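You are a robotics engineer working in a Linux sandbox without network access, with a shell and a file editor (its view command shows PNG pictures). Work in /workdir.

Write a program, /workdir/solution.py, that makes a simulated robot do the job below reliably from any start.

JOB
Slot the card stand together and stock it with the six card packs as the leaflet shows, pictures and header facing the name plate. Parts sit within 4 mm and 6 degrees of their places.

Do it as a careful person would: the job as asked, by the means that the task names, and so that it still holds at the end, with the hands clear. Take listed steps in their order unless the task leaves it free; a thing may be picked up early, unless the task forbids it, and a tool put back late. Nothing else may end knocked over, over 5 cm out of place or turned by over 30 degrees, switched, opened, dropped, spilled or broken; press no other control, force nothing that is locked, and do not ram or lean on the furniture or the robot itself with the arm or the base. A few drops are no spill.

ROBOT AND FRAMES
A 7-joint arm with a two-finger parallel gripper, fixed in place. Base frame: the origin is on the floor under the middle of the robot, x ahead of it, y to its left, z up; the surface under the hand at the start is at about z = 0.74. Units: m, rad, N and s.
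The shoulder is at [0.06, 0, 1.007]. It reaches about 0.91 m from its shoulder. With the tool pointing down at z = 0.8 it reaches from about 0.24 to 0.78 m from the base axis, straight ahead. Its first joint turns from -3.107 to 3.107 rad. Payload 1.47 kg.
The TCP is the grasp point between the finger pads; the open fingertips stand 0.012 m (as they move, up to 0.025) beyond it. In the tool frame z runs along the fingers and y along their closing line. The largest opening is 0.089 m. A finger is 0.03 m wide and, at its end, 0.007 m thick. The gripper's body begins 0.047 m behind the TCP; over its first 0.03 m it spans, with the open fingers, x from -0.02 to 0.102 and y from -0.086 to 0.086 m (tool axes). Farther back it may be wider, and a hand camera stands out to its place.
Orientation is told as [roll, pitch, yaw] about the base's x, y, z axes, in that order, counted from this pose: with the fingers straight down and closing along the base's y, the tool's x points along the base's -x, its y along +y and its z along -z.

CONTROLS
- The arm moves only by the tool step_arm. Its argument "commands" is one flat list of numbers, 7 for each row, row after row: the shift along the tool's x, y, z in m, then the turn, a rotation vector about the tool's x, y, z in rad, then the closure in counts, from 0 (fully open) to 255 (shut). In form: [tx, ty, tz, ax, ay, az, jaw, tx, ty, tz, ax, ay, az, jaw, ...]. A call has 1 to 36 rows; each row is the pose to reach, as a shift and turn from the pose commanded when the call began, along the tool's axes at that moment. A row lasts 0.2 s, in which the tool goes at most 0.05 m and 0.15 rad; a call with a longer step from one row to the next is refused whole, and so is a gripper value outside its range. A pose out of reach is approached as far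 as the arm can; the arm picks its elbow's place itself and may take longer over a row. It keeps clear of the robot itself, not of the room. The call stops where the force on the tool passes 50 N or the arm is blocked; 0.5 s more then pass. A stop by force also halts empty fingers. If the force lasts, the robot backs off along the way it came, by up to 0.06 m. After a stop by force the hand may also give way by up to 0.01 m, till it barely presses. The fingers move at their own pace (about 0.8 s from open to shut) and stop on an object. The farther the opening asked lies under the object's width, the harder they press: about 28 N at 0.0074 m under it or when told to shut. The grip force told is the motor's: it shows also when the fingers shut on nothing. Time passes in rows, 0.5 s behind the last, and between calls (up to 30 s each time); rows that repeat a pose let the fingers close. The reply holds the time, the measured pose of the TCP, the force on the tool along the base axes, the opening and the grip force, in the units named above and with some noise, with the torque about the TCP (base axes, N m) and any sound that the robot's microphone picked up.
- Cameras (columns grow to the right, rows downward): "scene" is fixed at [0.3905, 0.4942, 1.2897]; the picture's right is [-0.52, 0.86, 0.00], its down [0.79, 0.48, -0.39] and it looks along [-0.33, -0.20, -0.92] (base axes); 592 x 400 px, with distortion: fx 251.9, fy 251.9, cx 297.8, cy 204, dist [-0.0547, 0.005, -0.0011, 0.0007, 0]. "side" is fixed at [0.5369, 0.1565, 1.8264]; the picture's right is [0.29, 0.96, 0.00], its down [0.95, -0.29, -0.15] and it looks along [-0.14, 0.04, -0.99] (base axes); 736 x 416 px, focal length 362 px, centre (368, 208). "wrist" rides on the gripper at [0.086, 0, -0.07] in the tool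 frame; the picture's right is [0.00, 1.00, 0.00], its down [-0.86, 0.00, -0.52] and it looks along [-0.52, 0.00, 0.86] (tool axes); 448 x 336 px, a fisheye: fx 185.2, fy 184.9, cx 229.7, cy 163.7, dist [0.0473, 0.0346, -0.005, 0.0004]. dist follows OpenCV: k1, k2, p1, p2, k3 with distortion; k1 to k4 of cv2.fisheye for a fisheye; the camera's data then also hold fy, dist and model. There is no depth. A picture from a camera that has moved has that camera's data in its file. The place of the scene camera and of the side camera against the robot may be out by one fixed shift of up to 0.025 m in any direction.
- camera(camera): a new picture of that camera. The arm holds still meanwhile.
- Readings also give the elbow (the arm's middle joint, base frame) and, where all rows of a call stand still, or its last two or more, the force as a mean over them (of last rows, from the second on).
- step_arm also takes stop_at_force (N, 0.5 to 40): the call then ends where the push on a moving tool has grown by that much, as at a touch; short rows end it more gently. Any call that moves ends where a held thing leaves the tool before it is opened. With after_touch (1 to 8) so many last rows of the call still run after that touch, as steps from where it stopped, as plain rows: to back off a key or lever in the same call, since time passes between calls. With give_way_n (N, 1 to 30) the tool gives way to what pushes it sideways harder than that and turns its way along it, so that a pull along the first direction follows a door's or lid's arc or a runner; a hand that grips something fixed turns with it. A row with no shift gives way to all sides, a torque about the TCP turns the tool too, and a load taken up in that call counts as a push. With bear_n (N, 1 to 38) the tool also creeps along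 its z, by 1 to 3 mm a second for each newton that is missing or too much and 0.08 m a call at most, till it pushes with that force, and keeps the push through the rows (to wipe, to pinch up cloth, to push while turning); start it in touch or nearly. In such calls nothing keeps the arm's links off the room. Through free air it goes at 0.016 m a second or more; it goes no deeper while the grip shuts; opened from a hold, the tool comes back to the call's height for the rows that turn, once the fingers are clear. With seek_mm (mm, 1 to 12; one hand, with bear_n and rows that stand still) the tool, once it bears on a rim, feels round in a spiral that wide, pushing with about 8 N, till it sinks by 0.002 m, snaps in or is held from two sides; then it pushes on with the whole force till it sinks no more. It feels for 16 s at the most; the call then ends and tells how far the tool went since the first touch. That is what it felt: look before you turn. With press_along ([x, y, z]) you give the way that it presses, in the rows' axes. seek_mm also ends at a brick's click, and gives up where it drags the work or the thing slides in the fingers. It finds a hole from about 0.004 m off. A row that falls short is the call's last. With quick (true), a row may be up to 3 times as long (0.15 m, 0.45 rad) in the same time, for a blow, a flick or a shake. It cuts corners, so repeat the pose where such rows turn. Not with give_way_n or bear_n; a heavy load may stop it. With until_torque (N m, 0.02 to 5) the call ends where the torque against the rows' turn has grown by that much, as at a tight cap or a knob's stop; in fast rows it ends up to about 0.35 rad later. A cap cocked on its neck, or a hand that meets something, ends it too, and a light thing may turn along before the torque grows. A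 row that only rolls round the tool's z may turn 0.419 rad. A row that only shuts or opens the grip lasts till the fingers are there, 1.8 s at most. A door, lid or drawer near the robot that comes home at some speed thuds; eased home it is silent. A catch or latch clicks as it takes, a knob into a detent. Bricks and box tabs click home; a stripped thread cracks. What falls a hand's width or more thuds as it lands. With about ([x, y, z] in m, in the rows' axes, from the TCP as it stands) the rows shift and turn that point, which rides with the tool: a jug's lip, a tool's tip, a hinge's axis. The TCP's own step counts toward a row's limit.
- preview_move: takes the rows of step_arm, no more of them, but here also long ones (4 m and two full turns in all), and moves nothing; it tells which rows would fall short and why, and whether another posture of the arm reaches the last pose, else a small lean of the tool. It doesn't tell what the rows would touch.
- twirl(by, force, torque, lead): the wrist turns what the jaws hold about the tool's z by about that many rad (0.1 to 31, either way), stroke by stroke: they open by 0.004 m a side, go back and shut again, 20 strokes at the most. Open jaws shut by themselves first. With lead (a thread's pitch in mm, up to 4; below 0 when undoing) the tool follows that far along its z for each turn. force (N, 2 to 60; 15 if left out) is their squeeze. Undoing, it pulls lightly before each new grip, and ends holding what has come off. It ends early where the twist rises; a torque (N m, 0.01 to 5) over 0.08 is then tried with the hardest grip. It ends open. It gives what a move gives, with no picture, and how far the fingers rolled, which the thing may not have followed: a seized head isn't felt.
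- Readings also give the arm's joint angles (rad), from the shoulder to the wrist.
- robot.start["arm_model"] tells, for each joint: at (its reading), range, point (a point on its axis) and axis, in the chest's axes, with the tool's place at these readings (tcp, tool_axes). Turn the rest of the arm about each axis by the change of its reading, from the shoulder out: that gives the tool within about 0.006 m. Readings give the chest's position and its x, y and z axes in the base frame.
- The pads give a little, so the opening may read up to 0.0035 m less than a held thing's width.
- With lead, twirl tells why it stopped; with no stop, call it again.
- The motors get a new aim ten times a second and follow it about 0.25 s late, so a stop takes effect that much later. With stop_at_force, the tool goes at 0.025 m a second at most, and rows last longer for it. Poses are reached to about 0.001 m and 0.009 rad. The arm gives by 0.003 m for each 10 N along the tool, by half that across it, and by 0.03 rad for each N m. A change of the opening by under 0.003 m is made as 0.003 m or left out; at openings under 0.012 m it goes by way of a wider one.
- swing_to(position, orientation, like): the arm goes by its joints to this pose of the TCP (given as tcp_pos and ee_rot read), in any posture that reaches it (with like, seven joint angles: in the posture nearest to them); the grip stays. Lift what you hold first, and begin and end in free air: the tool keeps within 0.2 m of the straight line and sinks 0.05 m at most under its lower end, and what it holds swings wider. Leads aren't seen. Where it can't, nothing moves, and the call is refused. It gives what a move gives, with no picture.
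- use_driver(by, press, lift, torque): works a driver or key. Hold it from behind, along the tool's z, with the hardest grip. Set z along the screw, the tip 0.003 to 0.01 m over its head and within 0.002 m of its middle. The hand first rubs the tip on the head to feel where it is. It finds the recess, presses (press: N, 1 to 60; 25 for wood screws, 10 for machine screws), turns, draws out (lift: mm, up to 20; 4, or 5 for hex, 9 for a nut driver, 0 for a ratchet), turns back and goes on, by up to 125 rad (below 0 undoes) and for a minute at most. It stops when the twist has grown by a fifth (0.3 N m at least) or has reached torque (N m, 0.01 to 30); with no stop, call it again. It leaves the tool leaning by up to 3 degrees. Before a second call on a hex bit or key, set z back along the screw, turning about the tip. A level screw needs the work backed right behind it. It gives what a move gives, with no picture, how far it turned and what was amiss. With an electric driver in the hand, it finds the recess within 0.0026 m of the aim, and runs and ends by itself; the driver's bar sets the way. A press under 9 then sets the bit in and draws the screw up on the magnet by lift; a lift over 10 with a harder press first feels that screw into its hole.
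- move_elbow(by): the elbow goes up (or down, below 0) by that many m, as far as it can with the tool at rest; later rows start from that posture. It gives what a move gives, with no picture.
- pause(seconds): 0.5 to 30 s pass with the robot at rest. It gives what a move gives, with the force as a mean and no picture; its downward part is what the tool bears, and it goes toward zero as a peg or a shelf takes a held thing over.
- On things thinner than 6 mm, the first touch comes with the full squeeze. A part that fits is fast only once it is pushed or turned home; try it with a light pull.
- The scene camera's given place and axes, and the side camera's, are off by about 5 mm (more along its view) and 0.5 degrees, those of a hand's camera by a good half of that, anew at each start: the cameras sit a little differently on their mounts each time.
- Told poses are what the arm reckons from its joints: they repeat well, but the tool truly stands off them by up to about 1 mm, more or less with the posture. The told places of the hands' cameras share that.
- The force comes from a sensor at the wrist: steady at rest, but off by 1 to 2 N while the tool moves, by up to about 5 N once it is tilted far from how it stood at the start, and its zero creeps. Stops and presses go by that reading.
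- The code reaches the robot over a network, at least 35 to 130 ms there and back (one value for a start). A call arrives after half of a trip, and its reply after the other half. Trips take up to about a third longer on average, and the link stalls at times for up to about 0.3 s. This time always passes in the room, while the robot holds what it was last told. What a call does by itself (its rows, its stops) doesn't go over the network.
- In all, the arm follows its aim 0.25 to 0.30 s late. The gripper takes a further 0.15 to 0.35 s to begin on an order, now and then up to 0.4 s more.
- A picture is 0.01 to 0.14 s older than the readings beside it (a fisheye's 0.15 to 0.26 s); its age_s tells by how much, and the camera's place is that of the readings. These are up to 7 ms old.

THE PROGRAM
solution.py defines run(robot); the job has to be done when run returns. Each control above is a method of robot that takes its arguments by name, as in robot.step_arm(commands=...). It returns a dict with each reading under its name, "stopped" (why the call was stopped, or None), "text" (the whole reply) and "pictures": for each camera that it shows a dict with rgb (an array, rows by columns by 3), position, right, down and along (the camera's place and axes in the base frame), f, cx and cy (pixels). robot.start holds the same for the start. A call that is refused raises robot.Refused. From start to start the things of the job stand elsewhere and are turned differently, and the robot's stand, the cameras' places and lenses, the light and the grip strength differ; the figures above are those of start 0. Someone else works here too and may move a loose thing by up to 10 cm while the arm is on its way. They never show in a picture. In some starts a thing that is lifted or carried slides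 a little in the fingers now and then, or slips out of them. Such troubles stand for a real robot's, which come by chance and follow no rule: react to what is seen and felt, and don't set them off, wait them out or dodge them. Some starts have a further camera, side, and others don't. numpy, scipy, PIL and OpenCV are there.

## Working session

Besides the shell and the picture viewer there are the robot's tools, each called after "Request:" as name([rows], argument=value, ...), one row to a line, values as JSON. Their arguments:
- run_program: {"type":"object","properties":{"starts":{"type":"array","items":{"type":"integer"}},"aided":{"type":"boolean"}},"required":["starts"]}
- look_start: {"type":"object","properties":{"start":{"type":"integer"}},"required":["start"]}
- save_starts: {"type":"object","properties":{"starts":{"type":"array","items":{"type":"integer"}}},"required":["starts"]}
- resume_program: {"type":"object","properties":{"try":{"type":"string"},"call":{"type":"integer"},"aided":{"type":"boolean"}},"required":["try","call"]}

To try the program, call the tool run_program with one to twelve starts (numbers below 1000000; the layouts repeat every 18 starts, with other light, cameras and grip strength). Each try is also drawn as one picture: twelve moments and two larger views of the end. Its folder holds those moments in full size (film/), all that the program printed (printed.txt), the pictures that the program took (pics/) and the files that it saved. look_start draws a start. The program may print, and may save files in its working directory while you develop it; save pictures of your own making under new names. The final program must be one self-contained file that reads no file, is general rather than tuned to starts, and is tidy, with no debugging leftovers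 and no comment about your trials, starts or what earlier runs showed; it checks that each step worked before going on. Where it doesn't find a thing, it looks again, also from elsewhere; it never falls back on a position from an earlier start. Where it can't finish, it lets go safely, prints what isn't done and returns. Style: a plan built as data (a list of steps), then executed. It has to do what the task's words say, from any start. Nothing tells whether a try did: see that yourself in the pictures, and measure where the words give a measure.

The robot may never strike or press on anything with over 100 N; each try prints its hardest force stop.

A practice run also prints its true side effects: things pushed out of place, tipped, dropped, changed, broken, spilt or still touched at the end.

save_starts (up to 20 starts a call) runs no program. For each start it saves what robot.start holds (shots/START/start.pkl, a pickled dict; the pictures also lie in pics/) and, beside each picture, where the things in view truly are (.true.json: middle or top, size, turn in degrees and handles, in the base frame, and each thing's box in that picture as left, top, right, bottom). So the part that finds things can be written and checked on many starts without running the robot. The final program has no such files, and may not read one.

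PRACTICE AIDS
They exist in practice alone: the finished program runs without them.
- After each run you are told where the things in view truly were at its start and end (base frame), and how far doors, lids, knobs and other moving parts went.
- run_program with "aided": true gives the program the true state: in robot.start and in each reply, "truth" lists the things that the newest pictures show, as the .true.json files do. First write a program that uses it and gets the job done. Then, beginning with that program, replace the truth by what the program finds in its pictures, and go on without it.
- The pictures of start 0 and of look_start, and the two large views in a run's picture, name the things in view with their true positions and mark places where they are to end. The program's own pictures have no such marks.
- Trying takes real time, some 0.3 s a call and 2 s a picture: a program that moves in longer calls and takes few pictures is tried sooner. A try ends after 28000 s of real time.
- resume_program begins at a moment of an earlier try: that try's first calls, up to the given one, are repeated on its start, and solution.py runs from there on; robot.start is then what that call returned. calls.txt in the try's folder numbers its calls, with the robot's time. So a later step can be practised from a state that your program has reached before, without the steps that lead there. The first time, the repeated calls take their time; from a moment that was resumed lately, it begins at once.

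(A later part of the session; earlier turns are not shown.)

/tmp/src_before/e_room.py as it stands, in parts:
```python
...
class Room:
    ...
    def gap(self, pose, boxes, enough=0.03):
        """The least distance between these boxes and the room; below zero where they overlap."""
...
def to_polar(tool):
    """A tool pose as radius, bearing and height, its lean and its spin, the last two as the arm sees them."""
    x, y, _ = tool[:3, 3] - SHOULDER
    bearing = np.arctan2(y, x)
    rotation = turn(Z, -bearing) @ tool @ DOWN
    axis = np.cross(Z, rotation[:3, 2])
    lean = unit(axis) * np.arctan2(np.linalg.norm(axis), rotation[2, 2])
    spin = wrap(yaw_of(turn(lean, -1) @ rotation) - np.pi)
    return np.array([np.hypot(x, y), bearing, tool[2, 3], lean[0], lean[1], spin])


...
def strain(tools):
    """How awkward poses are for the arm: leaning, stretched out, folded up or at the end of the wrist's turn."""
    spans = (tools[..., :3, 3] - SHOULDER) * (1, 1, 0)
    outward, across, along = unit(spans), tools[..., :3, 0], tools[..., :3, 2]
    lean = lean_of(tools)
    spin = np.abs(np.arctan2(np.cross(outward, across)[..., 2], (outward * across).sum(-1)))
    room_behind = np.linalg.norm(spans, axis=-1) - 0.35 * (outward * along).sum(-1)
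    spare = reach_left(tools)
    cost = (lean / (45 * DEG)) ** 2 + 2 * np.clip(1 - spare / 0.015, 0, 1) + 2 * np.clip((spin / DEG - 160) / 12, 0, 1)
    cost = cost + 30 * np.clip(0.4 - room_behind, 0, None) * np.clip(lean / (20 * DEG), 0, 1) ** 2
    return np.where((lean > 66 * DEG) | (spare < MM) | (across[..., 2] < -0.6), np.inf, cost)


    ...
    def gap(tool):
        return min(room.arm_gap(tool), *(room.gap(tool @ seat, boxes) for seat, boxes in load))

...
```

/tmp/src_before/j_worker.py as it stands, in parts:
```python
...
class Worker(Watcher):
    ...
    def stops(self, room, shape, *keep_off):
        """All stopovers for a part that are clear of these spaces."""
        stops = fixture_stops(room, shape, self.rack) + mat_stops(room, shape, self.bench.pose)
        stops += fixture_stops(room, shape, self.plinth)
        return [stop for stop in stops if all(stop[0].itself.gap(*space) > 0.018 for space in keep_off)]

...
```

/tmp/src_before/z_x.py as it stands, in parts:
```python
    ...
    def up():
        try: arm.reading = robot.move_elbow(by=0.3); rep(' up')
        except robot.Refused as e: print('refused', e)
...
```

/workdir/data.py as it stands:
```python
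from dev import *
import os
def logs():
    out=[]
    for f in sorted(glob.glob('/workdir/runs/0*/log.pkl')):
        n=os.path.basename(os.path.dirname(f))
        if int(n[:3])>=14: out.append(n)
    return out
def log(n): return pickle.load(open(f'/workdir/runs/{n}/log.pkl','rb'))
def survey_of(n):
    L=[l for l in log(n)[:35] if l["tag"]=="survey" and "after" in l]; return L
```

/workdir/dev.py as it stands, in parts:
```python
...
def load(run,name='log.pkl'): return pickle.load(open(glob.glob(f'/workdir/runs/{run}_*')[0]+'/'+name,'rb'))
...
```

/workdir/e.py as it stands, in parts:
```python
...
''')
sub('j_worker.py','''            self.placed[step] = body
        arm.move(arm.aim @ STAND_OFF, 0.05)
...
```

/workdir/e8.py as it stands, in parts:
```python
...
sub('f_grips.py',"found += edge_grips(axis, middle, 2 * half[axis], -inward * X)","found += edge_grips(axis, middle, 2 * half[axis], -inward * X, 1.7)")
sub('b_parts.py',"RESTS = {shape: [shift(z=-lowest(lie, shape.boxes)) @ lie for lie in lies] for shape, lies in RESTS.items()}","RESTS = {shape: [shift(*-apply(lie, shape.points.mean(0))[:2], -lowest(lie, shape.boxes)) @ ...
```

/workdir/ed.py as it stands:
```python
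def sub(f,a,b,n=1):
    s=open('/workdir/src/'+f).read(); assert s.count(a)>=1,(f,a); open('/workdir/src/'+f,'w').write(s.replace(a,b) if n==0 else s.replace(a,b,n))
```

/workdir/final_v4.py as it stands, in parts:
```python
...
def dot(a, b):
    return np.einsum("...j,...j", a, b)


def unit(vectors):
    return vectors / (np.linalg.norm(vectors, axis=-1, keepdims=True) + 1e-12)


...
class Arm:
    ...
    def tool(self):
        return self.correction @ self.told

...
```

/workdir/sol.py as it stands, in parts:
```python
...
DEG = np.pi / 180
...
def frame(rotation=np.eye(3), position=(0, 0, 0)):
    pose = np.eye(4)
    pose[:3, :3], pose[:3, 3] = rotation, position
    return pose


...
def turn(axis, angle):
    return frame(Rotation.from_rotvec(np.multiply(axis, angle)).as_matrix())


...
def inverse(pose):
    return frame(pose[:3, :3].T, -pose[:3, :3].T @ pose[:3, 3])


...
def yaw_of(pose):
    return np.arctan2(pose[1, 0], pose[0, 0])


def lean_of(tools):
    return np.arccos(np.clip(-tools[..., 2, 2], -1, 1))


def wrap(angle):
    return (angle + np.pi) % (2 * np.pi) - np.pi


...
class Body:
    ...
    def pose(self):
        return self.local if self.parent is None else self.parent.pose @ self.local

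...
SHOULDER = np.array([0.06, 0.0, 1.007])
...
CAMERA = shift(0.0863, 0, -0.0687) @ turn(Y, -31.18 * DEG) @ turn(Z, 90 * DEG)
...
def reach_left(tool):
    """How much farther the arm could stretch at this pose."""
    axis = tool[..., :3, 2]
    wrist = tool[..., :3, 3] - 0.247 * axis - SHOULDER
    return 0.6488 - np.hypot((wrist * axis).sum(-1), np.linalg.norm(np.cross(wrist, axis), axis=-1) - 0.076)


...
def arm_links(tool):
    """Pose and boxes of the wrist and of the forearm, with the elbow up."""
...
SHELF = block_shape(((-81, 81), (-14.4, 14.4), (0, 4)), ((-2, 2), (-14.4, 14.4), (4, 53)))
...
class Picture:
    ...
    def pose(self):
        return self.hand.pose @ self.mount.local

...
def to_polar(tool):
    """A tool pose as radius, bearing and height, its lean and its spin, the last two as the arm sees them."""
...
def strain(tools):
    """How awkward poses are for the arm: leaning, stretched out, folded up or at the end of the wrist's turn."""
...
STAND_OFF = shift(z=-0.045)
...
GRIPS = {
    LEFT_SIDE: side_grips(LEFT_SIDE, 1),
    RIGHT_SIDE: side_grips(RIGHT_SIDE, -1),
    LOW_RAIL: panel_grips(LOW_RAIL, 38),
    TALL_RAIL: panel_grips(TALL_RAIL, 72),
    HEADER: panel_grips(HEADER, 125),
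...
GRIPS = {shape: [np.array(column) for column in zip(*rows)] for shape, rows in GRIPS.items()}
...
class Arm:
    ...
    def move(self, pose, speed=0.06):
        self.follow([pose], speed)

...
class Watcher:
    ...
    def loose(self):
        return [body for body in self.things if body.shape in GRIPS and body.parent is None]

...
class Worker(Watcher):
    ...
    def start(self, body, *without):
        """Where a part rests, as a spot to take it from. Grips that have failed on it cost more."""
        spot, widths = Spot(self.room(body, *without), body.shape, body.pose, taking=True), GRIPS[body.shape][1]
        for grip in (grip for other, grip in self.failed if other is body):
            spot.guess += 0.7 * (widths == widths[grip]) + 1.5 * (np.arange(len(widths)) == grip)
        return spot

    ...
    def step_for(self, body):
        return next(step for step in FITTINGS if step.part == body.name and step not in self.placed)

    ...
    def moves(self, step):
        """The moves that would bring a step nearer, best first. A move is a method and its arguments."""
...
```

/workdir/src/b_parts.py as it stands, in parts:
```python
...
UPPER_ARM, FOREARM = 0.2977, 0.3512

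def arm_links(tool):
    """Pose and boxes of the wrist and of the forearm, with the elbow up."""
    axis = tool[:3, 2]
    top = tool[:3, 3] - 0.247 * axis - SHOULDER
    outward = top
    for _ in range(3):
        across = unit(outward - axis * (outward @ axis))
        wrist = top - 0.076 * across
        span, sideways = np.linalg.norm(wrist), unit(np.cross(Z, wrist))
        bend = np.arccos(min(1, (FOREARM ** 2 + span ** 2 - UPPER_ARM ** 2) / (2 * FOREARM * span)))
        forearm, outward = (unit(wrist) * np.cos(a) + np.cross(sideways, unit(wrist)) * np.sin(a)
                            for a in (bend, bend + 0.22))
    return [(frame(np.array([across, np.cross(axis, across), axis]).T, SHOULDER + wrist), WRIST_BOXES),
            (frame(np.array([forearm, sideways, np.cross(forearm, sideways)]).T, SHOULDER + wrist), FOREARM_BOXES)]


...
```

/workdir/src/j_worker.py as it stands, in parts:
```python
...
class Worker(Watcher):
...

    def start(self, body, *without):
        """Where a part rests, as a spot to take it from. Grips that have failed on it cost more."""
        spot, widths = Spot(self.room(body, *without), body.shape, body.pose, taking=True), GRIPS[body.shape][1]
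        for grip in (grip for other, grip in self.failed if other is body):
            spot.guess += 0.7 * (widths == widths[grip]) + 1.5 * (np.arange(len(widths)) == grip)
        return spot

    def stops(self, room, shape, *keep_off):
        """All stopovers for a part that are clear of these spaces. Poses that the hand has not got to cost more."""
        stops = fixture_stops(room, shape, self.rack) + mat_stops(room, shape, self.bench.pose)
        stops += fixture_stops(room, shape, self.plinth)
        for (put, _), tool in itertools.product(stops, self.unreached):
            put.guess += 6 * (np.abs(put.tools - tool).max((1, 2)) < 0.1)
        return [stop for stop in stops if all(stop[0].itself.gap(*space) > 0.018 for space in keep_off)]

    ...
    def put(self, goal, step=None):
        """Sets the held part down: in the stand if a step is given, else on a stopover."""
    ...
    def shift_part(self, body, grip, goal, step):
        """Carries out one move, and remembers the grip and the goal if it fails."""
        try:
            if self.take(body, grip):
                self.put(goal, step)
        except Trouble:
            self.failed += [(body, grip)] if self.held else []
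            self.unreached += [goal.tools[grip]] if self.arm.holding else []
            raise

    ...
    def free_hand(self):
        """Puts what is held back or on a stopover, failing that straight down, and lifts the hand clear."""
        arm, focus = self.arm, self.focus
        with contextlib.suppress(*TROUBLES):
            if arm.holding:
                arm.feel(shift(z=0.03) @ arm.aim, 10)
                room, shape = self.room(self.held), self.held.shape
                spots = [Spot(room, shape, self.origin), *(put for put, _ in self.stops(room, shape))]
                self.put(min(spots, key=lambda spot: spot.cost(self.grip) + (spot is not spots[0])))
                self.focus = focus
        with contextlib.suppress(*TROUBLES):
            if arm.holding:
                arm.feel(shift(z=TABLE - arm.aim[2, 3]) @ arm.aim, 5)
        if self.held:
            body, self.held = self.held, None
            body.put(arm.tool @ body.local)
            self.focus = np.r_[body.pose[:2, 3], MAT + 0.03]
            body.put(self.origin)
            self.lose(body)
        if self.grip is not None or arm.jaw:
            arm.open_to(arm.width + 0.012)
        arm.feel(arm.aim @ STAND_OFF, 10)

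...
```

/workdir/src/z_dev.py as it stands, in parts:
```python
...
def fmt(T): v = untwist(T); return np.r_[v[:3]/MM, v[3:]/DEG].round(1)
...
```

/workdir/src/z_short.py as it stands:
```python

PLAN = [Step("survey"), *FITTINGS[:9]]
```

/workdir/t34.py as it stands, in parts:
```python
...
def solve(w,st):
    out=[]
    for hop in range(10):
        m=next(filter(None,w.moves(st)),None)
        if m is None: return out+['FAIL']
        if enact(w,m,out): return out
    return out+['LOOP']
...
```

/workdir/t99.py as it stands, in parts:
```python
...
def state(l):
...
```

Request:
resume_program(try="066_start219", call=192, aided=true)

```text
start 219: the program ran to its end; ended at 816 s after 121 calls; force stops 0; side effects: none; picture: runs/068_start219/film.png
truly, at the start (base frame, m): stand plinth middle [0.46, 0.205, 0.755], turned -45.0 degrees; stepped side middle [0.295, 0.393, 0.824], turned -135.0 degrees; stepped side middle [0.338, 0.437, 0.824], turned -135.0 degrees; low rail middle [0.198, 0.297, 0.771], turned -45.0 degrees; tall rail middle [0.23, 0.329, 0.788], turned -45.0 degrees; tall rail middle [0.262, 0.361, 0.788], turned -45.0 degrees; header panel middle [0.375, 0.474, 0.814], turned -45.0 degrees; divided shelf middle [0.693, 0.085, 0.772], turned -45.0 degrees; strawberry card pack middle [0.555, 0.032, 0.784], turned -42.0 degrees; strawberry card pack middle [0.631, 0.012, 0.784], turned -53.0 degrees; divided shelf middle [0.803, 0.147, 0.772], turned -142.0 degrees; sunflower card pack middle [0.783, -0.002, 0.784], turned 73.0 degrees; sunflower card pack middle [0.681, -0.029, 0.784], turned -131.0 degrees; divided shelf middle [0.62, 0.226, 0.772], turned 136.0 degrees; rose card pack middle [0.485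, -0.048, 0.784], turned -49.0 degrees; rose card pack middle [0.718, -0.082, 0.784], turned -145.0 degrees
truly, at the end (base frame, m): stand plinth middle [0.46, 0.205, 0.755], turned -45.0 degrees; stepped side middle [0.403, 0.263, 0.825], turned -45.0 degrees; stepped side middle [0.517, 0.148, 0.825], turned -45.0 degrees; low rail middle [0.423, 0.168, 0.786], turned 135.0 degrees; tall rail middle [0.448, 0.193, 0.803], turned 135.0 degrees; tall rail middle [0.473, 0.218, 0.837], turned -45.0 degrees; header panel middle [0.497, 0.243, 0.897], turned -45.0 degrees; divided shelf middle [0.485, 0.231, 0.864], turned -45.0 degrees; strawberry card pack middle [0.555, 0.032, 0.784], turned -42.0 degrees; strawberry card pack middle [0.631, 0.012, 0.784], turned -53.0 degrees; divided shelf middle [0.396, 0.592, 0.77], turned -14.0 degrees; sunflower card pack middle [0.783, -0.002, 0.784], turned 73.0 degrees; sunflower card pack middle [0.681, -0.029, 0.784], turned -131.0 degrees; divided shelf middle [0.461, 0.206, 0.83], turned -45.0 degrees; rose card pack middle [0.485, -0.048, 0.784], turned -49.0 degrees; rose card pack middle [0.718, -0.082, 0.784], turned -145.0 degrees
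Stopped at: install shelf, because a move stopped: it fell short.
Not in place: shelf, rose pack, rose pack, sunflower pack, sunflower pack, strawberry pack, strawberry pack
move shelf aside w29 lean 3>13; move shelf aside w4 lean 63>60; t493 #4 TROUBLE a move stopped: it fell short None z0.899; move shelf aside w4 lean 63>60; t539 #7 TROUBLE a move stopped: it fell short None z0.902; move shelf aside w4 lean 64>60; t585 #10 TROUBLE a move stopped: it fell short None z0.903; move shelf aside w4 lean 64>60; t628 #13 TROUBLE a move stopped: it fell short None z0.890; move shelf aside w4 lean 64>60; t674 #16 TROUBLE a move stopped: it fell short None z0.903; move shelf aside w4 lean 63>60; t720 #19 TROUBLE a move stopped: it fell short None z0.902; move shelf aside w4 lean 64>60; t765 #22 TROUBLE a move stopped: it fell short None z0.890; move shelf aside w4 lean 63>60 | worst 1.3
```

```bash
cd /workdir && sed -n 1,22p runs/068_start219/detail.txt | cut -c1-420; cat > t108.py <<'E'
from t99 import *
L=log('068_start219'); 
w=state(L[6]); b=[b for b in w.loose() if b.name=='shelf'][0]
m=next(filter(None,w.moves(w.step_for(b))))
T=b.pose@GRIPS[SHELF][0][m[2]]
print(fmt(b.pose),T.round(3),to_polar(T),to_polar(T@STAND_OFF),reach_left(T),reach_left(T@STAND_OFF),strain(T),arm_links(T)[0][0][:3,3]-SHOULDER)
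print([l['q'] for l in L[2:8]])
E
python3 t108.py
```

```text
  >> 426.4 [] None
** move shelf aside w29 lean 3>13
0 t448 take shelf 0.73/89 d[-2.1 0.9 0.1 1.6 0.1 0.6] hand[-1.2 -0.2 1.3] 
  feel False -0.5 0.4 0.6 -0.0 0.3 0.1 | 0.2 -0.6 0.8
1 t454 take shelf 0.89/53 d[0.5 0.4 -0.6 -0.0 0.2 0.2] hand[-1.2 -1.1 1.5] tall rail:0.12,shelf:0.80
  feel False -0.5 0.2 -0.0 0.0 0.1 -0.1 | 0.3 0.0 0.4
2 t464 measure_load shelf 0.96/77 d[1.1 0.1 0.1 0.0 0.1 -0.1] hand[-1.0 -0.1 0.7] 
  >> 468.4 ["stopped in row 10: the force on the tool changed by as much as was asked; the commanded pose now lies on the row's line, as far along as the tool got"] stopped in row 10: the force on the tool changed by as much as was asked; the commanded pose now lies on the row's line, as far along as the tool got
  feel True -1.1 0.8 -6.0 0.2 -0.1 -0.2 | 0.0 -0.2 1.1
3 t472 put shelf 0.94/108 d[-0.4 -0.0 0.8 0.4 -0.6 -0.2] hand[-0.8 -0.1 0.7] 
** move shelf aside w4 lean 63>60
  >> 492.6 ['out of reach, approached as far as the arm can: row 36 (row 36: joint 5, 7 at its end (1 is at the shoulder); short by 0.002 m and 0.105 rad)'] None
** t493 #4 TROUBLE a move stopped: it fell short None z0.899
   at ['attempt', 'install', 'advance', 'shift_part', 'shift_part', 'take', 'go', 'follow']
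  feel False 0.3 0.1 -0.6 -0.1 -0.2 -0.1 | -0.3 0.8 -1.4
adjust 3 #7 -1.6 0.4 -7.6 -0.0 0.2 -0.1 rack:0.99 low :0.58 tall:0.74 tall:0.62 left:0.91 righ:0.90 head:0.90 plin:0.95 stra:0.90 stra:0.80 sunf:0.95 sunf:0.64 rose:0.92 rose:0.00 shel:0.71 shel:0.00 shel:0.92
adjust 3 #7 -1.6 0.4 -7.6 -0.0 0.2 -0.1 rack:0.98 low :0.58 tall:0.77 tall:0.58 left:0.90 righ:0.90 head:0.90 plin:0.96 stra:0.91 stra:0.82 sunf:0.95 sunf:0.64 rose:0.92 rose:0.00 shel:0.71 shel:0.00 shel:0.86
** move shelf aside w4 lean 63>60
  >> 539.0 ['out of reach, approached as far as the arm can: row 35 (row 35: joint 2, 5, 7 at its end (1 is at the shoulder); short by 0.004 m and 0.105 rad)'] None
** t539 #7 TROUBLE a move stopped: it fell short None z0.902
   at ['attempt', 'install', 'advance', 'shift_part', 'shift_part', 'take', 'go', 'follow']
  feel False 0.7 -0.6 0.7 -0.0 -0.0 -0.0 | -0.1 1.3 -1.2
{'l': 982, 'r': 982, 'low': 998, 'tall': 1046, 'head': 838, 'shelf': 1766, 'pack': 2704}
[0.0719, 0.0719, 0.0719, 0.076, 0.0203, 0.0049, 0.0049, 0.0049, 0.0049]
[ 408.73  588.32  790.59  -18.53 -147.55   -4.44] [[ 0.201 -0.507  0.838  0.373]
 [-0.947  0.12   0.3    0.576]
 [-0.252 -0.853 -0.456  0.808]
 [ 0.     0.     0.     1.   ]] [ 0.656  1.073  0.808 -0.732 -0.818 -2.588] [ 0.626  1.116  0.828 -0.766 -0.786 -2.631] 0.19085898240545734 0.2167556721061783 1.951870568031005 [ 0.147  0.461 -0.038]
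[[0.878, 0.867, 0.38, 1.201, -0.571, 1.126, -1.506], [0.899, 0.853, 0.382, 1.187, -0.569, 1.166, -1.496], [0.929, 0.759, 0.051, 0.841, 0.113, 1.569, 1.84], [0.892, 0.754, 0.3, 0.846, -0.194, 1.7, 0.08], [0.88, 0.803, 0.52, 0.833, -0.508, 1.623, -1.695], [0.855, 0.749, 0.244, 0.862, -0.042, 1.625, 1.374]]
```

View /workdir/runs/068_start219/film.png

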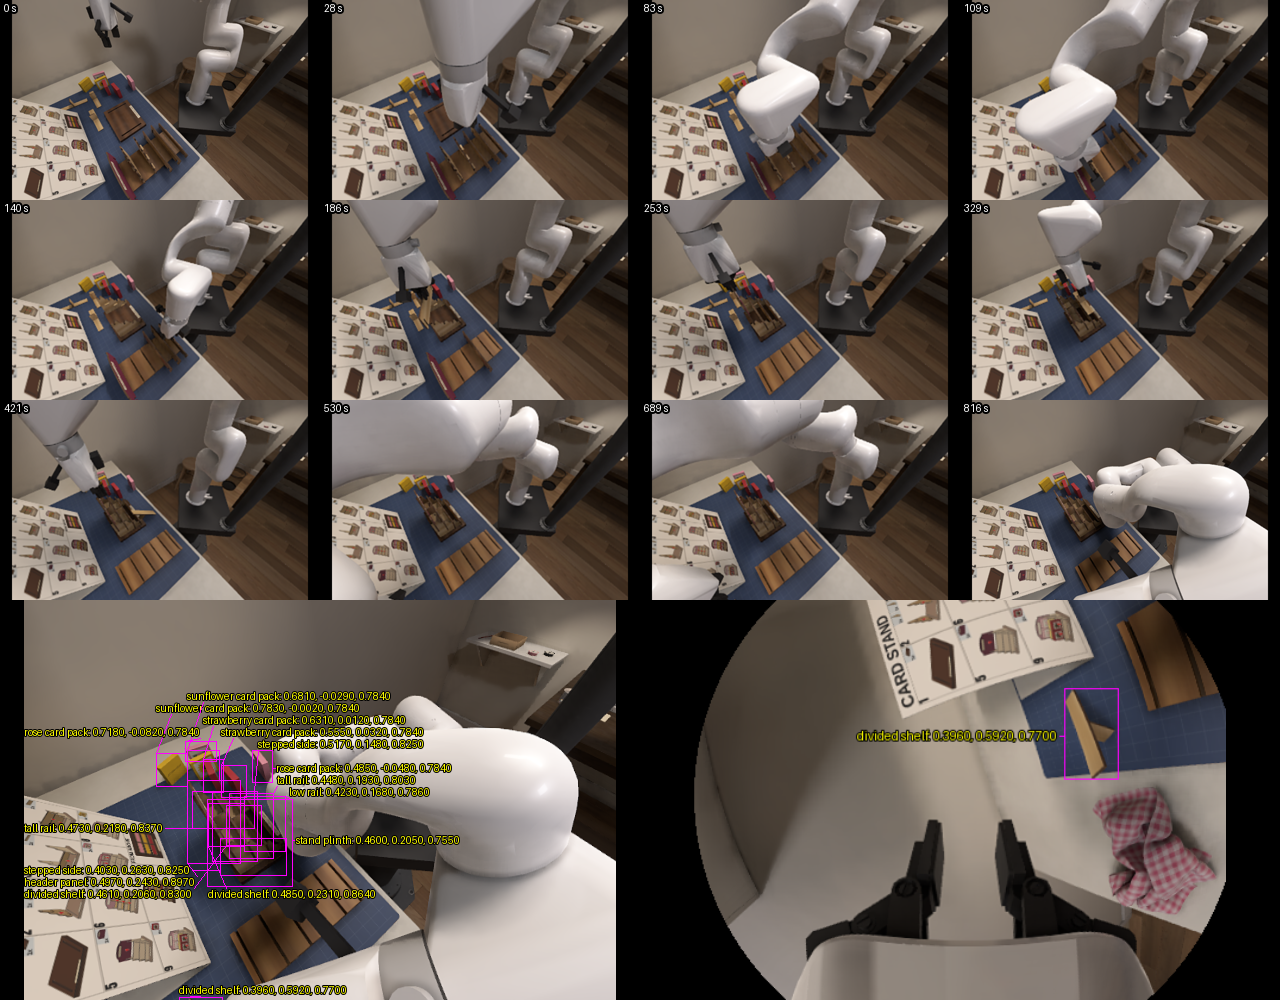

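```bash
cd /workdir; cat > t111.py <<'E'
from data import *
st=pickle.load(open(sorted(glob.glob('shots/*/start.pkl'))[0],'rb')); am=st['arm_model']
print(am if not isinstance(am,dict) else {k:(v if k!='joints' else [(j['range'],j['point'],j['axis']) for j in v]) for k,v in am.items()})
import os
if not os.path.exists('q.pkl'):
    R=[]
    for n in logs():
        if int(n[:3])<41: continue
        for l in log(n):
            p=l['pic']; T=frame(Rotation.from_matrix(np.array([p['right'],p['down'],p['along']]).T).as_matrix(),p['position'])@inverse(CAMERA)
            R.append((n,l['tag'],T,np.array(l['q'])))
    pickle.dump(R,open('q.pkl','wb'))
R=pickle.load(open('q.pkl','rb')); print(len(R))
Q=np.array([r[3] for r in R]); print(Q.min(0),Q.max(0))
E
python3 t111.py
```

```text
{'at': [1.28893, 0.08029, 0.02025, 1.82666, -0.00227, 1.23534, -1.83225], 'range': [[-3.05433, 3.05433], [-2.02458, 2.05949], [-3.05433, 3.05433], [-0.05236, 3.15905], [-3.05433, 3.05433], [-1.65806, 3.10669], [-3.05433, 3.05433]], 'point': [[0.06, 0.0, 0.0], [0.06, 0.0, 0.0], [0.0665, 0.0226, 0.2921], [0.0801, 0.0731, 0.2878], [0.1703, 0.4101, 0.2481], [0.1703, 0.4101, 0.2481], [0.1899, 0.4835, 0.151]], 'axis': [[0.0, 0.0, 1.0], [-0.9605, 0.2782, 0.0], [0.0223, 0.077, 0.9968], [-0.9659, 0.2587, 0.0016], [0.2437, 0.912, -0.3298], [-0.9661, 0.258, -0.0005], [0.0003, -0.0008, -1.0]], 'slides': [False, False, False, False, False, False, False], 'tcp': [0.19, 0.4834, 0.0012], 'tool_axes': [[-1.0, -0.0005, -0.0003], [-0.0005, 1.0, -0.0008], [0.0003, -0.0008, -1.0]]}
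6443
[-1.799 -1.084 -1.986  0.546 -2.707 -0.644 -3.072] [3.063 1.454 1.747 2.801 1.491 2.217 3.075]
```

```bash
cd /workdir && cat > t111.py <<'E'
from data import *
R=pickle.load(open('q.pkl','rb')); T=np.array([r[2] for r in R]); Q=np.array([r[3] for r in R])
def true_spin(t):
    a=arm_links(t)[0][0][:3,0]; return -np.arctan2(np.cross(a,t[:3,0])@t[:3,2],a@t[:3,0])
ts=np.array([true_spin(t) for t in T]); ps=np.array([to_polar(t)[5] for t in T]); lean=lean_of(T)/DEG
side=np.array([abs(to_polar(t)[3]) for t in T])/DEG
for lo,hi in ((0,5),(5,15),(15,30),(30,45),(45,70)):
    m=(side>=lo)&(side<hi)
    e1,e2=np.abs(wrap(-Q[m,6]-ps[m]))/DEG,np.abs(wrap(-Q[m,6]-ts[m]))/DEG
    print(lo,hi,m.sum(),'polar',np.percentile(e1,[50,90,99]).round(),'true',np.percentile(e2,[50,90,99]).round(),'q3',np.percentile(np.abs(Q[m,2]),[50,90,99]).round(2))
m=(side>25); 
for k in np.flatnonzero(m)[::max(1,m.sum()//45)]: print(R[k][0],R[k][1],(to_polar(T[k])[3:]/DEG).round(),round(ts[k]/DEG),round(-Q[k,6]/DEG),Q[k].round(1))
E
python3 t111.py
```

```text
0 5 4158 polar [ 3.  8. 17.] true [ 2.  8. 18.] q3 [0.25 0.55 1.03]
5 15 1864 polar [ 9. 17. 25.] true [ 3.  8. 13.] q3 [0.25 0.54 0.97]
15 30 219 polar [ 18.  40. 130.] true [ 5. 10. 16.] q3 [0.27 0.51 0.78]
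30 45 90 polar [38. 63. 96.] true [4. 7. 9.] q3 [0.28 0.46 0.6 ]
45 70 112 polar [43. 69. 91.] true [ 3.  7. 40.] q3 [0.31 0.47 1.69]
041_start85 take [ 36. -41.  41.] 93 92 [ 0.   1.1  0.3  1.1  0.9  0.6 -1.6]
041_start86 take [-40. -48. -40.] -89 -94 [ 0.4  1.4 -0.4  0.6 -0.9  0.6  1.6]
041_start88 take [  30.  -18. -121.] -87 -83 [-0.5  0.9 -0.2  1.2  0.9  0.9  1.4]
041_start88 put [60. -4. 86.] 133 126 [-1.1  0.9  0.4  1.5  0.7  1.2 -2.2]
041_start89 measure_load [-41. -18. -66.] -107 -104 [ 1.3  0.9 -0.2  1.3 -0.8  0.9  1.8]
041_start91 take [ 35.   2. -87.] -61 -62 [0.4 0.9 0.1 1.2 0.6 1.2 1.1]
041_start91 measure_load [  34.   -8. -104.] -61 -61 [0.3 0.3 0.1 2.1 0.8 0.9 1.1]
041_start92 put [45.  4. 95.] 141 134 [-0.7  0.4  0.6  2.1  0.6  1.1 -2.3]
048_start122 take [-41. -46. -42.] -104 -103 [ 0.5  1.2 -0.4  1.  -1.   0.6  1.8]
048_start122 take [ 31. -32.  44.] 104 108 [-0.1  0.1  0.2  2.2  1.2  0.6 -1.9]
049_start123 measure_load [ 28.  11. -68.] -44 -40 [ 0.4  0.4 -0.2  1.9  0.6  1.3  0.7]
049_start123 measure_load [ 50. -24.  64.] 133 134 [ 0.1  0.2  0.3  2.3  1.2  1.  -2.3]
049_start123 take [-42. -43. -42.] -128 -133 [ 1.5  0.6 -0.3  1.9 -1.6  0.7  2.3]
050_start123 take [ -41.   24. -121.] -139 -141 [ 1.3  1.   0.1  1.  -0.6  1.8  2.5]
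051_start123 take [ -56.   21. -108.] -141 -148 [ 1.2  0.7  0.4  1.6 -0.9  1.8  2.6]
051_start123 take [ -60.   12. -106.] -145 -146 [ 1.4  0.7 -0.   1.6 -0.8  1.6  2.5]
052_start94 put [ -29.   18. -121.] -142 -138 [ 0.6  0.7 -0.2  1.6 -0.3  1.3  2.4]
052_start94 take [-28.  11.  78.] 57 51 [ 0.9  0.6  0.4  1.6 -0.7  1.4 -0.9]
052_start95 take [ 36.  41. 139.] 150 144 [ 0.2  1.2  0.4  0.9  0.2  2.  -2.5]
052_start95 measure_load [-29.   9.  72.] 49 43 [ 0.7  0.6  0.3  1.6 -0.6  1.3 -0.8]
052_start96 measure_load [ 32.  13. 114.] 148 148 [ 0.3  0.1  0.1  2.4  0.5  1.1 -2.6]
052_start97 put [-33. -12. -70.] -116 -113 [ 1.1  0.3 -0.4  2.2 -0.7  0.8  2. ]
054_start61 take [-26.  11.  67.] 53 56 [ 0.3  1.1 -0.2  0.9 -0.3  1.5 -1. ]
054_start61 put [55.  2. 93.] 124 117 [-0.4  1.   0.5  1.1  0.5  1.4 -2. ]
054_start62 take [-27. -23. 130.] 85 79 [-0.   0.5  0.2  1.9 -1.   0.7 -1.4]
054_start62 take [-30.  19.  58.] 42 43 [ 0.5  1.  -0.   1.1 -0.4  1.6 -0.7]
054_start67 measure_load [45. -0. 89.] 119 116 [ 0.5  0.9  0.2  1.2  0.6  1.3 -2. ]
054_start68 put [-58. -21. -70.] -120 -121 [ 1.3  1.  -0.   1.2 -1.2  1.2  2.1]
054_start98 take [-35.   0.  90.] 54 61 [ 0.8  0.6 -0.4  1.8 -0.5  1.  -1.1]
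057_start55 take [33. 28. 57.] 75 68 [ 0.9  0.8  0.3  1.4  0.3  1.6 -1.2]
057_start59 take [-63.   9. -90.] -142 -147 [ 1.8  0.8  0.3  1.8 -1.   1.6  2.6]
057_start60 take [ -54.   27. -112.] -125 -128 [ 1.4  1.1  0.1  0.8 -0.9  2.   2.2]
057_start63 take [ 33.  11. -71.] -45 -44 [ 0.2  0.6 -0.   1.6  0.6  1.3  0.8]
057_start63 take [ -52.   17. -108.] -144 -149 [ 1.3  0.9  0.3  1.5 -0.9  1.6  2.6]
058_start55 measure_load [-36. -42. -40.] -128 -134 [ 2.1  0.4 -0.4  2.1 -1.6  0.6  2.3]
059_start55 take [ 50. -33.  59.] 134 137 [ 1.2  0.3 -0.1  2.1  1.4  1.  -2.4]
064_start200 take [-29. -34. -41.] -78 -75 [ 0.5  1.3 -0.2  0.8 -0.6  0.6  1.3]
064_start201 measure_load [-48. -43. -48.] -137 -141 [ 1.6  0.7 -0.3  1.8 -1.6  0.8  2.5]
064_start206 put [ 30.  17. -62.] -47 -56 [-0.1  1.1  0.5  0.9  0.1  1.6  1. ]
064_start206 take [ 34.   6. -80.] -52 -49 [ 0.5  0.5 -0.1  1.7  0.6  1.3  0.9]
064_start206 take [-26. -23. 131.] 84 77 [-0.1  0.6  0.3  1.8 -1.1  0.7 -1.3]
064_start206 measure_load [55.  2. 92.] 132 126 [-0.3  0.9  0.4  1.4  0.6  1.3 -2.2]
064_start211 put [45.  2. 92.] 120 116 [ 0.4  0.9  0.2  1.2  0.6  1.4 -2. ]
065_start200 measure_load [ 29.   8. -76.] -58 -55 [ 0.5  0.5 -0.2  1.4  0.6  1.5  1. ]
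066_start212 put [-58. -19. -72.] -119 -121 [ 1.3  1.  -0.   1.1 -1.2  1.3  2.1]
066_start214 measure_load [ 52. -32.  58.] 124 122 [-1.1  0.8  0.4  1.6  1.1  0.8 -2.1]
066_start214 put [61. -5. 85.] 130 130 [-0.8  0.9  0.1  1.4  1.   1.4 -2.3]
066_start214 measure_load [-34.   6.  80.] 57 62 [ 0.   0.8 -0.3  1.3 -0.4  1.3 -1.1]
066_start216 take [-27.   6.  79.] 59 53 [ 1.   0.9  0.3  1.2 -0.7  1.3 -0.9]
066_start216 put [-62. -19. -73.] -135 -131 [ 1.7  0.8 -0.4  1.7 -1.   1.1  2.3]
066_start218 take [  26.  -11. -114.] -79 -76 [ 0.1  0.6 -0.1  1.7  0.8  0.8  1.3]
066_start220 put [ -29.   18. -121.] -142 -138 [ 0.6  0.7 -0.2  1.6 -0.3  1.3  2.4]
```

```bash
cd /workdir && python3 - <<'E'
from ed import sub
sub('b_parts.py','''def arm_links(tool):
    """Pose and boxes of the wrist and of the forearm, with the elbow up."""
    axis = tool[:3, 2]
    top = tool[:3, 3] - 0.247 * axis - SHOULDER
    outward = top
    for _ in range(3):
        across = unit(outward - axis * (outward @ axis))
        wrist = top - 0.076 * across
        span, sideways = np.linalg.norm(wrist), unit(np.cross(Z, wrist))
        bend = np.arccos(min(1, (FOREARM ** 2 + span ** 2 - UPPER_ARM ** 2) / (2 * FOREARM * span)))
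        forearm, outward = (unit(wrist) * np.cos(a) + np.cross(sideways, unit(wrist)) * np.sin(a)
                            for a in (bend, bend + 0.22))
    return [''','''def posture(tools):
    """With the elbow up: the wrist from the shoulder, the way from it across to the tool's axis, and the forearm."""
    axis = tools[..., :3, 2]
    top = tools[..., :3, 3] - 0.247 * axis - SHOULDER
    outward = top
    for _ in range(3):
        across = unit(outward - axis * dot(outward, axis)[..., None])
        wrist = top - 0.076 * across
        span, along = np.linalg.norm(wrist, axis=-1, keepdims=True), unit(wrist)
        bend = np.arccos(np.minimum(1, (FOREARM ** 2 + span ** 2 - UPPER_ARM ** 2) / (2 * FOREARM * span)))
        below = unit(along * along[..., 2:] - Z)
        forearm, outward = (along * np.cos(a) + below * np.sin(a) for a in (bend, bend + 0.22))
    return wrist, across, forearm


def wrist_turn(tools):
    """How far the last joint is from the middle of its range."""
    across = posture(tools)[1]
    return np.arctan2(dot(across, tools[..., :3, 1]), dot(across, tools[..., :3, 0]))


def arm_links(tool):
    """Pose and boxes of the wrist and of the forearm."""
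    wrist, across, forearm = posture(tool)
    axis, sideways = tool[:3, 2], unit(np.cross(Z, wrist))
    return [''')
E
cat > t111.py <<'E'
from data import *
import final_v4 as old
R=pickle.load(open('q.pkl','rb')); T=np.array([r[2] for r in R]); Q=np.array([r[3] for r in R])
print(max(np.abs(a[0]-b[0]).max() for t in T[::20] for a,b in zip(arm_links(t),old.arm_links(t))))
ts=wrist_turn(T); ps=np.array([to_polar(t)[5] for t in T]); wr,ac,fo=posture(T); bend=np.arccos(dot(fo,T[:,:3,2]))/DEG; d=np.abs(wrap(ts-ps))/DEG
e=np.abs(wrap(-Q[:,6]-ts))/DEG
for k in np.flatnonzero((d>72)|(e>25)|(bend<35)): print(R[k][0],R[k][1],(to_polar(T[k])[[0,2]]).round(2),(to_polar(T[k])[3:]/DEG).round(),'true',round(ts[k]/DEG),'real',round(-Q[k,6]/DEG),'bend',round(bend[k]),'strain',old.strain(T[k]).round(1),Q[k,2:6].round(1))
E
python3 t111.py | awk 'NR==1||NR%2==0' | head -70
```

```text
7.627676268384675e-12
041_start84 survey [0.4  1.11] [ -0. -31.  -0.] true 0 real -34 bend 62 strain 5.9 [-0.6  2.4 -0.8  1.1]
041_start85 survey [0.4 1.1] [  -0.   -0. -170.] true -170 real -137 bend 96 strain 1.7 [1.  1.9 0.6 1.7]
041_start88 put [0.5  0.96] [  0.  -1. 176.] true 176 real 144 bend 75 strain 2.0 [-1.5  1.9 -0.8  1.4]
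041_start92 survey [0.42 0.99] [  0.  -0. 177.] true 177 real 148 bend 79 strain 2.0 [-1.2  2.1 -0.6  1.4]
048_start123 survey [0.4  1.03] [  -0.    0. -162.] true -162 real -128 bend 85 strain 0.4 [1.1 2.1 0.7 1.5]
049_start123 put [0.52 0.89] [-17. -53. -18.] true -137 real -146 bend 16 strain 6.4 [ 0.2  2.4 -2.3  0.4]
049_start123 take [0.61 0.86] [-43. -42. -45.] true -128 real -132 bend 48 strain 1.9 [-0.2  2.  -1.6  0.7]
051_start123 take [0.49 0.79] [-14. -14. 120.] true 85 real 76 bend 33 strain 0.2 [ 0.3  2.3 -0.8  0.4]
051_start123 put [0.45 0.85] [-14. -62. -13.] true -166 real -169 bend 29 strain 9.8 [ 0.5  2.7 -2.7  0.7]
052_start94 take [0.82 0.79] [  3. -35.   6.] true 13 real -1 bend 35 strain 0.6 [ 0.3  0.9 -0.4  0.4]
052_start95 measure_load [0.51 0.85] [-12. -33. 159.] true 118 real 84 bend 14 strain 3.0 [ 0.7  2.4 -1.5  0.3]
052_start96 take [0.47 0.86] [ -4. -24. 168.] true 161 real 151 bend 22 strain 3.9 [ 0.3  2.6 -0.3  0.2]
052_start97 survey [0.4  1.05] [  -0.    0. -169.] true -169 real -136 bend 90 strain 1.5 [1.  2.  0.6 1.6]
052_start97 take [0.85 0.81] [-12. -43. -16.] true -41 real -41 bend 32 strain 1.0 [-0.1  0.8 -0.4  0.3]
054_start58 take [0.82 0.79] [  3. -35.   6.] true 12 real -2 bend 34 strain 0.6 [ 0.3  1.  -0.4  0.4]
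054_start61 take [0.82 0.84] [-13. -43. -16.] true -46 real -50 bend 27 strain 1.0 [-0.1  1.1 -0.6  0.3]
054_start61 measure_load [0.62 0.8 ] [-10. -29. -19.] true -46 real -36 bend 19 strain 0.5 [-0.4  2.1 -0.2  0.1]
054_start62 take [0.65 0.79] [  0. -53.  -1.] true 177 real 14 bend 1 strain 2.2 [ 0.2  2.1  0.2 -0.6]
054_start98 survey [0.4  1.06] [  -0.   -0. -168.] true -168 real -135 bend 91 strain 1.3 [1.  2.  0.6 1.6]
054_start98 take [0.69 0.77] [  0. -52.  -2.] true 176 real 27 bend 4 strain 1.4 [ 0.4  1.9  0.3 -0.6]
054_start99 take [0.81 0.79] [  4. -35.   6.] true 14 real 1 bend 32 strain 0.6 [ 0.2  1.1 -0.2  0.3]
057_start55 survey [0.4  1.01] [ -0.   0. 165.] true 165 real 134 bend 82 strain 0.8 [-1.1  2.1 -0.6  1.4]
057_start60 survey [0.39 1.05] [   0.   -0. -180.] true -179 real 148 bend 90 strain 2.0 [-1.   2.1 -0.6  1.6]
057_start60 put [0.47 0.85] [-18. -61. -16.] true -161 real -162 bend 30 strain 8.9 [ 0.7  2.6 -2.6  0.7]
058_start55 measure_load [0.58 0.85] [-36. -42. -40.] true -126 real -133 bend 39 strain 2.5 [-0.5  2.1 -1.6  0.5]
058_start55 measure_load [0.58 0.86] [-36. -42. -40.] true -128 real -134 bend 40 strain 2.7 [-0.4  2.1 -1.6  0.6]
058_start55 put [0.55 0.86] [-39. -43. -43.] true -133 real -138 bend 44 strain 3.6 [-0.3  2.2 -1.7  0.7]
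059_start55 take [0.55 0.87] [ 51. -32.  60.] true 134 real 90 bend 61 strain 2.1 [-1.8  2.2  0.   0.3]
059_start55 take [0.57 0.85] [ 48. -34.  56.] true 134 real 137 bend 56 strain 1.8 [-0.   2.1  1.5  1. ]
060_start63 take [0.81 0.8 ] [  4. -35.   6.] true 14 real -3 bend 32 strain 0.6 [ 0.3  1.1 -0.4  0.4]
064_start201 put [0.62 0.79] [-50. -41. -51.] true -140 real -144 bend 55 strain 2.0 [-0.2  1.9 -1.6  0.9]
064_start202 take [0.8  0.84] [  4. -35.   6.] true 14 real 15 bend 34 strain 0.6 [-0.   1.2  0.2  0.4]
064_start205 take [0.85 0.81] [-12. -43. -16.] true -42 real -36 bend 31 strain 1.0 [-0.2  0.8 -0.3  0.3]
064_start205 put [0.62 0.87] [ -1. -25.  -3.] true -6 real -4 bend 31 strain 0.3 [-0.1  2.  -0.   0.3]
064_start206 take [0.69 0.77] [  0. -52.  -1.] true 175 real 13 bend 4 strain 1.3 [ 0.2  1.9  0.2 -0.6]
065_start200 take [0.62 0.8 ] [ -47.  -32. -104.] true -179 real -175 bend 55 strain 1.6 [-0.7  1.9 -1.1  0.6]
065_start200 put [0.73 0.8 ] [ 20. -41.  26.] true 83 real 95 bend 23 strain 1.0 [0.3 1.6 1.2 0.2]
065_start200 take [0.71 0.81] [  16.  -31. -153.] true -115 real -100 bend 29 strain 0.6 [-0.3  1.6  1.2  0.5]
066_start213 survey [0.4  1.03] [   0.   -0. -167.] true -167 real -132 bend 86 strain 1.2 [1.1 2.1 0.7 1.6]
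066_start214 take [0.59 0.78] [ 44. -33.  53.] true 135 real 138 bend 51 strain 1.5 [0.2 2.  1.4 0.8]
066_start215 take [0.82 0.84] [ 18. -41.  24.] true 61 real 49 bend 32 strain 1.0 [0.4 1.1 0.3 0.3]
066_start219 survey [0.43 1.09] [ -0.   0. 179.] true 179 real 153 bend 95 strain 2.0 [-1.1  1.8 -0.5  1.6]
066_start220 take [0.8  0.82] [  4. -35.   6.] true 15 real -3 bend 32 strain 0.6 [ 0.3  1.2 -0.3  0.4]
066_start221 survey [0.36 1.08] [  0.  -0. 167.] true 167 real 140 bend 94 strain 1.1 [-0.8  2.1 -0.5  1.6]
066_start223 take [0.85 0.81] [-12. -43. -16.] true -41 real -43 bend 31 strain 1.0 [-0.1  0.8 -0.5  0.3]
066_start223 put [0.61 0.87] [ -1. -25.  -3.] true -6 real -10 bend 30 strain 0.3 [ 0.1  2.  -0.2  0.3]
```

```bash
cd /workdir && python3 - <<'E'
from ed import sub
sub('b_parts.py','''    """How far the last joint is from the middle of its range."""
    across = posture(tools)[1]
''','''    """How far the last joint is from the middle of its range. In the arm's own plane the wrist only bends."""
    wrist, across, _ = posture(tools)
    axis, sideways = tools[..., :3, 2], unit(np.cross(Z, wrist))
    across = np.where(np.abs(dot(axis, sideways))[..., None] < 0.07, np.cross(axis, sideways), across)
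''')
sub('e_room.py','''    """A tool pose as radius, bearing and height, its lean and its spin, the last two as the arm sees them."""''','''    """A tool pose as radius, bearing and height, its lean as the arm sees it, and its spin as the wrist gets there."""''')
sub('e_room.py','''    spin = wrap(yaw_of(turn(lean, -1) @ rotation) - np.pi)
''','''    joint = wrist_turn(tool)
    spin = joint + wrap(yaw_of(turn(lean, -1) @ rotation) - np.pi - joint)
''')
sub('e_room.py','''    lean = lean_of(tools)
    spin = np.abs(np.arctan2(np.cross(outward, across)[..., 2], (outward * across).sum(-1)))
''','''    lean, spin = lean_of(tools), np.abs(wrist_turn(tools))
''')
sub('j_worker.py','''    def start(self, body, *without):''','''    def warn(self, spot):
        """Adds to the cost of the grips that would take the hand near a pose that it has not got to."""
        for tool in self.unreached:
            spot.guess += 6 * (np.abs(spot.tools - tool) < (0.2, 0.2, 0.2, 0.1)).all((1, 2))
        return spot

    def start(self, body, *without):''')
sub('j_worker.py','''(np.arange(len(widths)) == grip)
        return spot''','''(np.arange(len(widths)) == grip)
        return self.warn(spot)''')
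sub('j_worker.py','''clear of these spaces. Poses that the hand has not got to cost more."""''','''clear of these spaces."""''')
sub('j_worker.py','''        for (put, _), tool in itertools.product(stops, self.unreached):
            put.guess += 6 * (np.abs(put.tools - tool).max((1, 2)) < 0.1)
        return [stop for stop in stops if all(stop[0].itself.gap(*space) > 0.018 for space in keep_off)]''','''        return [(self.warn(put), self.warn(take)) for put, take in stops
                if all(put.itself.gap(*space) > 0.018 for space in keep_off)]''')
sub('j_worker.py','''        """Carries out one move, and remembers the grip and the goal if it fails."""''','''        """Carries out one move. If it fails, remembers the grip, and any pose that the hand did not get to."""''')
sub('j_worker.py','''            self.failed += [(body, grip)] if self.held else []
            self.unreached += [goal.tools[grip]] if self.arm.holding else []
''','''            if self.held:
                self.failed.append((body, grip))
            if self.arm.holding or not (self.held or self.missing):
                self.unreached.append((goal if self.held else body).pose @ GRIPS[body.shape][0][grip])
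''')
E
awk 'length>120' src/[a-y]_*.py; cat t65.py; cat > t108.py <<'E'
from t99 import *
for n,k in (('068_start219',6),('066_start219',53)):
    w=state(log(n)[k]); b=[b for b in w.loose() if b.name=='shelf'][0]
    print(solve(w,w.step_for(b)))
E
python3 t108.py
```

```text
from t34 import *
for i in eval(sys.argv[1]):
    w=setup(i,0); t=time.time(); g=gathered(w); out=[]
    for st in FITTINGS:
        r=solve(w,st); out+=r[:-1] if 'FAIL' not in r and 'LOOP' not in r else r
    print(i,len(g)+len(out),g,out,f'{time.time()-t:.0f}s',flush=True)
{'l': 982, 'r': 982, 'low': 998, 'tall': 1046, 'head': 838, 'shelf': 1766, 'pack': 2704}
[0.0719, 0.0719, 0.0719, 0.076, 0.0203, 0.0049, 0.0049, 0.0049, 0.0049]
['she w4 63>60 to [-300.  128.]', 'she w4 28>62 to [-145.  -15.]', 'she w4 0>0']
['she w29 3>13 to [-306.  123.]', 'she w4 63>60 to [-300.  128.]', 'she w4 28>62 to [-145.  -15.]', 'she w4 0>0']
```

```bash
cd /workdir && python3 mkresume.py 068_start219 3; grep -n "" runs/068_start219/calls.txt | sed -n '190,225p' | tr '\n' ';'; ./build.sh z_dev.py z_resume.py z_short.py
```

```text
['209 471.9 s camera\n']
190:190 421.2 s camera;191:191 425.4 s step_arm;192:192 425.4 s camera;193:193 426.4 s step_arm;194:194 443.4 s step_arm;195:195 448.0 s step_arm;196:196 448.1 s camera;197:197 449.5 s step_arm;198:198 451.3 s step_arm;199:199 453.5 s step_arm;200:200 453.5 s camera;201:201 455.1 s step_arm;202:202 463.7 s step_arm;203:203 464.5 s step_arm;204:204 464.5 s camera;205:205 465.6 s step_arm;206:206 468.4 s step_arm;207:207 470.0 s step_arm;208:208 471.8 s step_arm;209:209 471.9 s camera;210:210 483.6 s step_arm;211:211 492.6 s step_arm;212:212 494.0 s step_arm;213:213 496.4 s step_arm;214:214 497.8 s step_arm;215:215 500.4 s step_arm;216:216 505.4 s swing_to;217:217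 508.6 s step_arm;218:218 508.6 s camera;219:219 512.9 s step_arm;220:220 512.9 s camera;221:221 517.1 s step_arm;222:222 518.4 s move_elbow;223:223 518.5 s camera;224:224 530.4 s step_arm;225:225 539.0 s step_arm;
```

```bash
cd /workdir && sleep 3; (python3 t65.py "range(9)" > o1.txt &  sleep 4; python3 t65.py "range(9,18)" > o2.txt; wait); cat o1.txt o2.txt | cut -c1-260
```

```text
{'l': 982, 'r': 982, 'low': 998, 'tall': 1046, 'head': 838, 'shelf': 1766, 'pack': 2704}
0 2 [] ['she w29 25>25 to [-10.  30.]', 'ros w20 0>0 to [183.  -1.]'] 36s
1 0 [] [] 2s
2 3 ['sun w20 45>45 to [ 168. -181.]'] ['ros w20 0>0 to [184. -58.]', 'str w76 0>0 to [ 200. -105.]'] 77s
3 1 [] ['she w29 15>15 to [80. 15.]'] 13s
4 1 ['she w29 35>35 to [ 110. -195.]'] [] 13s
5 1 [] ['sun w76 25>25 to [92. 15.]'] 23s
6 1 [] ['ros w76 15>15 to [127.   1.]'] 23s
7 2 ['she w4 45>45 to [110.  15.]'] ['str w20 25>25 to [ 168. -104.]'] 31s
8 2 [] ['she w29 25>25 to [80.  0.]', 'str w76 3>0 to [230. -60.]'] 29s
{'l': 982, 'r': 982, 'low': 998, 'tall': 1046, 'head': 838, 'shelf': 1766, 'pack': 2704}
9 1 ['she w29 25>25 to [155.  30.]'] [] 16s
10 1 ['she w4 35>35 to [275.  45.]'] [] 17s
11 0 [] [] 3s
12 1 [] ['sun w20 15>15 to [124. -13.]'] 24s
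13 1 ['sun w76 45>45 to [-88. -15.]'] [] 16s
14 2 ['she w29 62>62 to [-310.  120.]'] ['ros w20 15>15 to [50. -3.]'] 31s
15 1 [] ['she w29 25>25 to [185.   0.]'] 16s
16 3 [] ['ros w76 15>15 to [305. 105.]', 'ros w76 35>55 to [304.  32.]', 'str w76 30>60 to [198. -14.]'] 66s
17 1 ['she w4 45>45 to [-310.  135.]'] [] 11s
```

Request:
resume_program(try="068_start219", call=209, aided=true)

```text
start 219: the program ran to its end; ended at 739 s after 122 calls; force stops 0; side effects: none; picture: runs/069_start219/film.png
truly, at the start (base frame, m): stand plinth middle [0.46, 0.205, 0.755], turned -45.0 degrees; stepped side middle [0.295, 0.393, 0.824], turned -135.0 degrees; stepped side middle [0.338, 0.437, 0.824], turned -135.0 degrees; low rail middle [0.198, 0.297, 0.771], turned -45.0 degrees; tall rail middle [0.23, 0.329, 0.788], turned -45.0 degrees; tall rail middle [0.262, 0.361, 0.788], turned -45.0 degrees; header panel middle [0.375, 0.474, 0.814], turned -45.0 degrees; divided shelf middle [0.693, 0.085, 0.772], turned -45.0 degrees; strawberry card pack middle [0.555, 0.032, 0.784], turned -42.0 degrees; strawberry card pack middle [0.631, 0.012, 0.784], turned -53.0 degrees; divided shelf middle [0.803, 0.147, 0.772], turned -142.0 degrees; sunflower card pack middle [0.783, -0.002, 0.784], turned 73.0 degrees; sunflower card pack middle [0.681, -0.029, 0.784], turned -131.0 degrees; divided shelf middle [0.62, 0.226, 0.772], turned 136.0 degrees; rose card pack middle [0.485, -0.048, 0.784], turned -49.0 degrees; rose card pack middle [0.718, -0.082, 0.784], turned -145.0 degrees
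truly, at the end (base frame, m): stand plinth middle [0.46, 0.205, 0.755], turned -45.0 degrees; stepped side middle [0.403, 0.263, 0.825], turned -45.0 degrees; stepped side middle [0.517, 0.148, 0.825], turned -45.0 degrees; low rail middle [0.423, 0.168, 0.786], turned 135.0 degrees; tall rail middle [0.448, 0.193, 0.803], turned 135.0 degrees; tall rail middle [0.473, 0.218, 0.837], turned -45.0 degrees; header panel middle [0.497, 0.243, 0.897], turned -45.0 degrees; divided shelf middle [0.485, 0.231, 0.864], turned -45.0 degrees; strawberry card pack middle [0.555, 0.032, 0.784], turned -42.0 degrees; strawberry card pack middle [0.631, 0.012, 0.784], turned -53.0 degrees; divided shelf middle [0.436, 0.182, 0.796], turned -45.0 degrees; sunflower card pack middle [0.783, -0.002, 0.784], turned 73.0 degrees; sunflower card pack middle [0.681, -0.029, 0.784], turned -131.0 degrees; divided shelf middle [0.461, 0.206, 0.83], turned -45.0 degrees; rose card pack middle [0.485, -0.048, 0.784], turned -49.0 degrees; rose card pack middle [0.718, -0.082, 0.784], turned -145.0 degrees
Not in place: rose pack, rose pack, sunflower pack, sunflower pack, strawberry pack, strawberry pack
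move shelf aside w4 lean 63>60; t513 #3 TROUBLE the shelf has shifted in the fingers shelf z0.810; lose shelf; move shelf aside w4 lean 63>60; move shelf aside w4 lean 28>62 | worst 1.5
```

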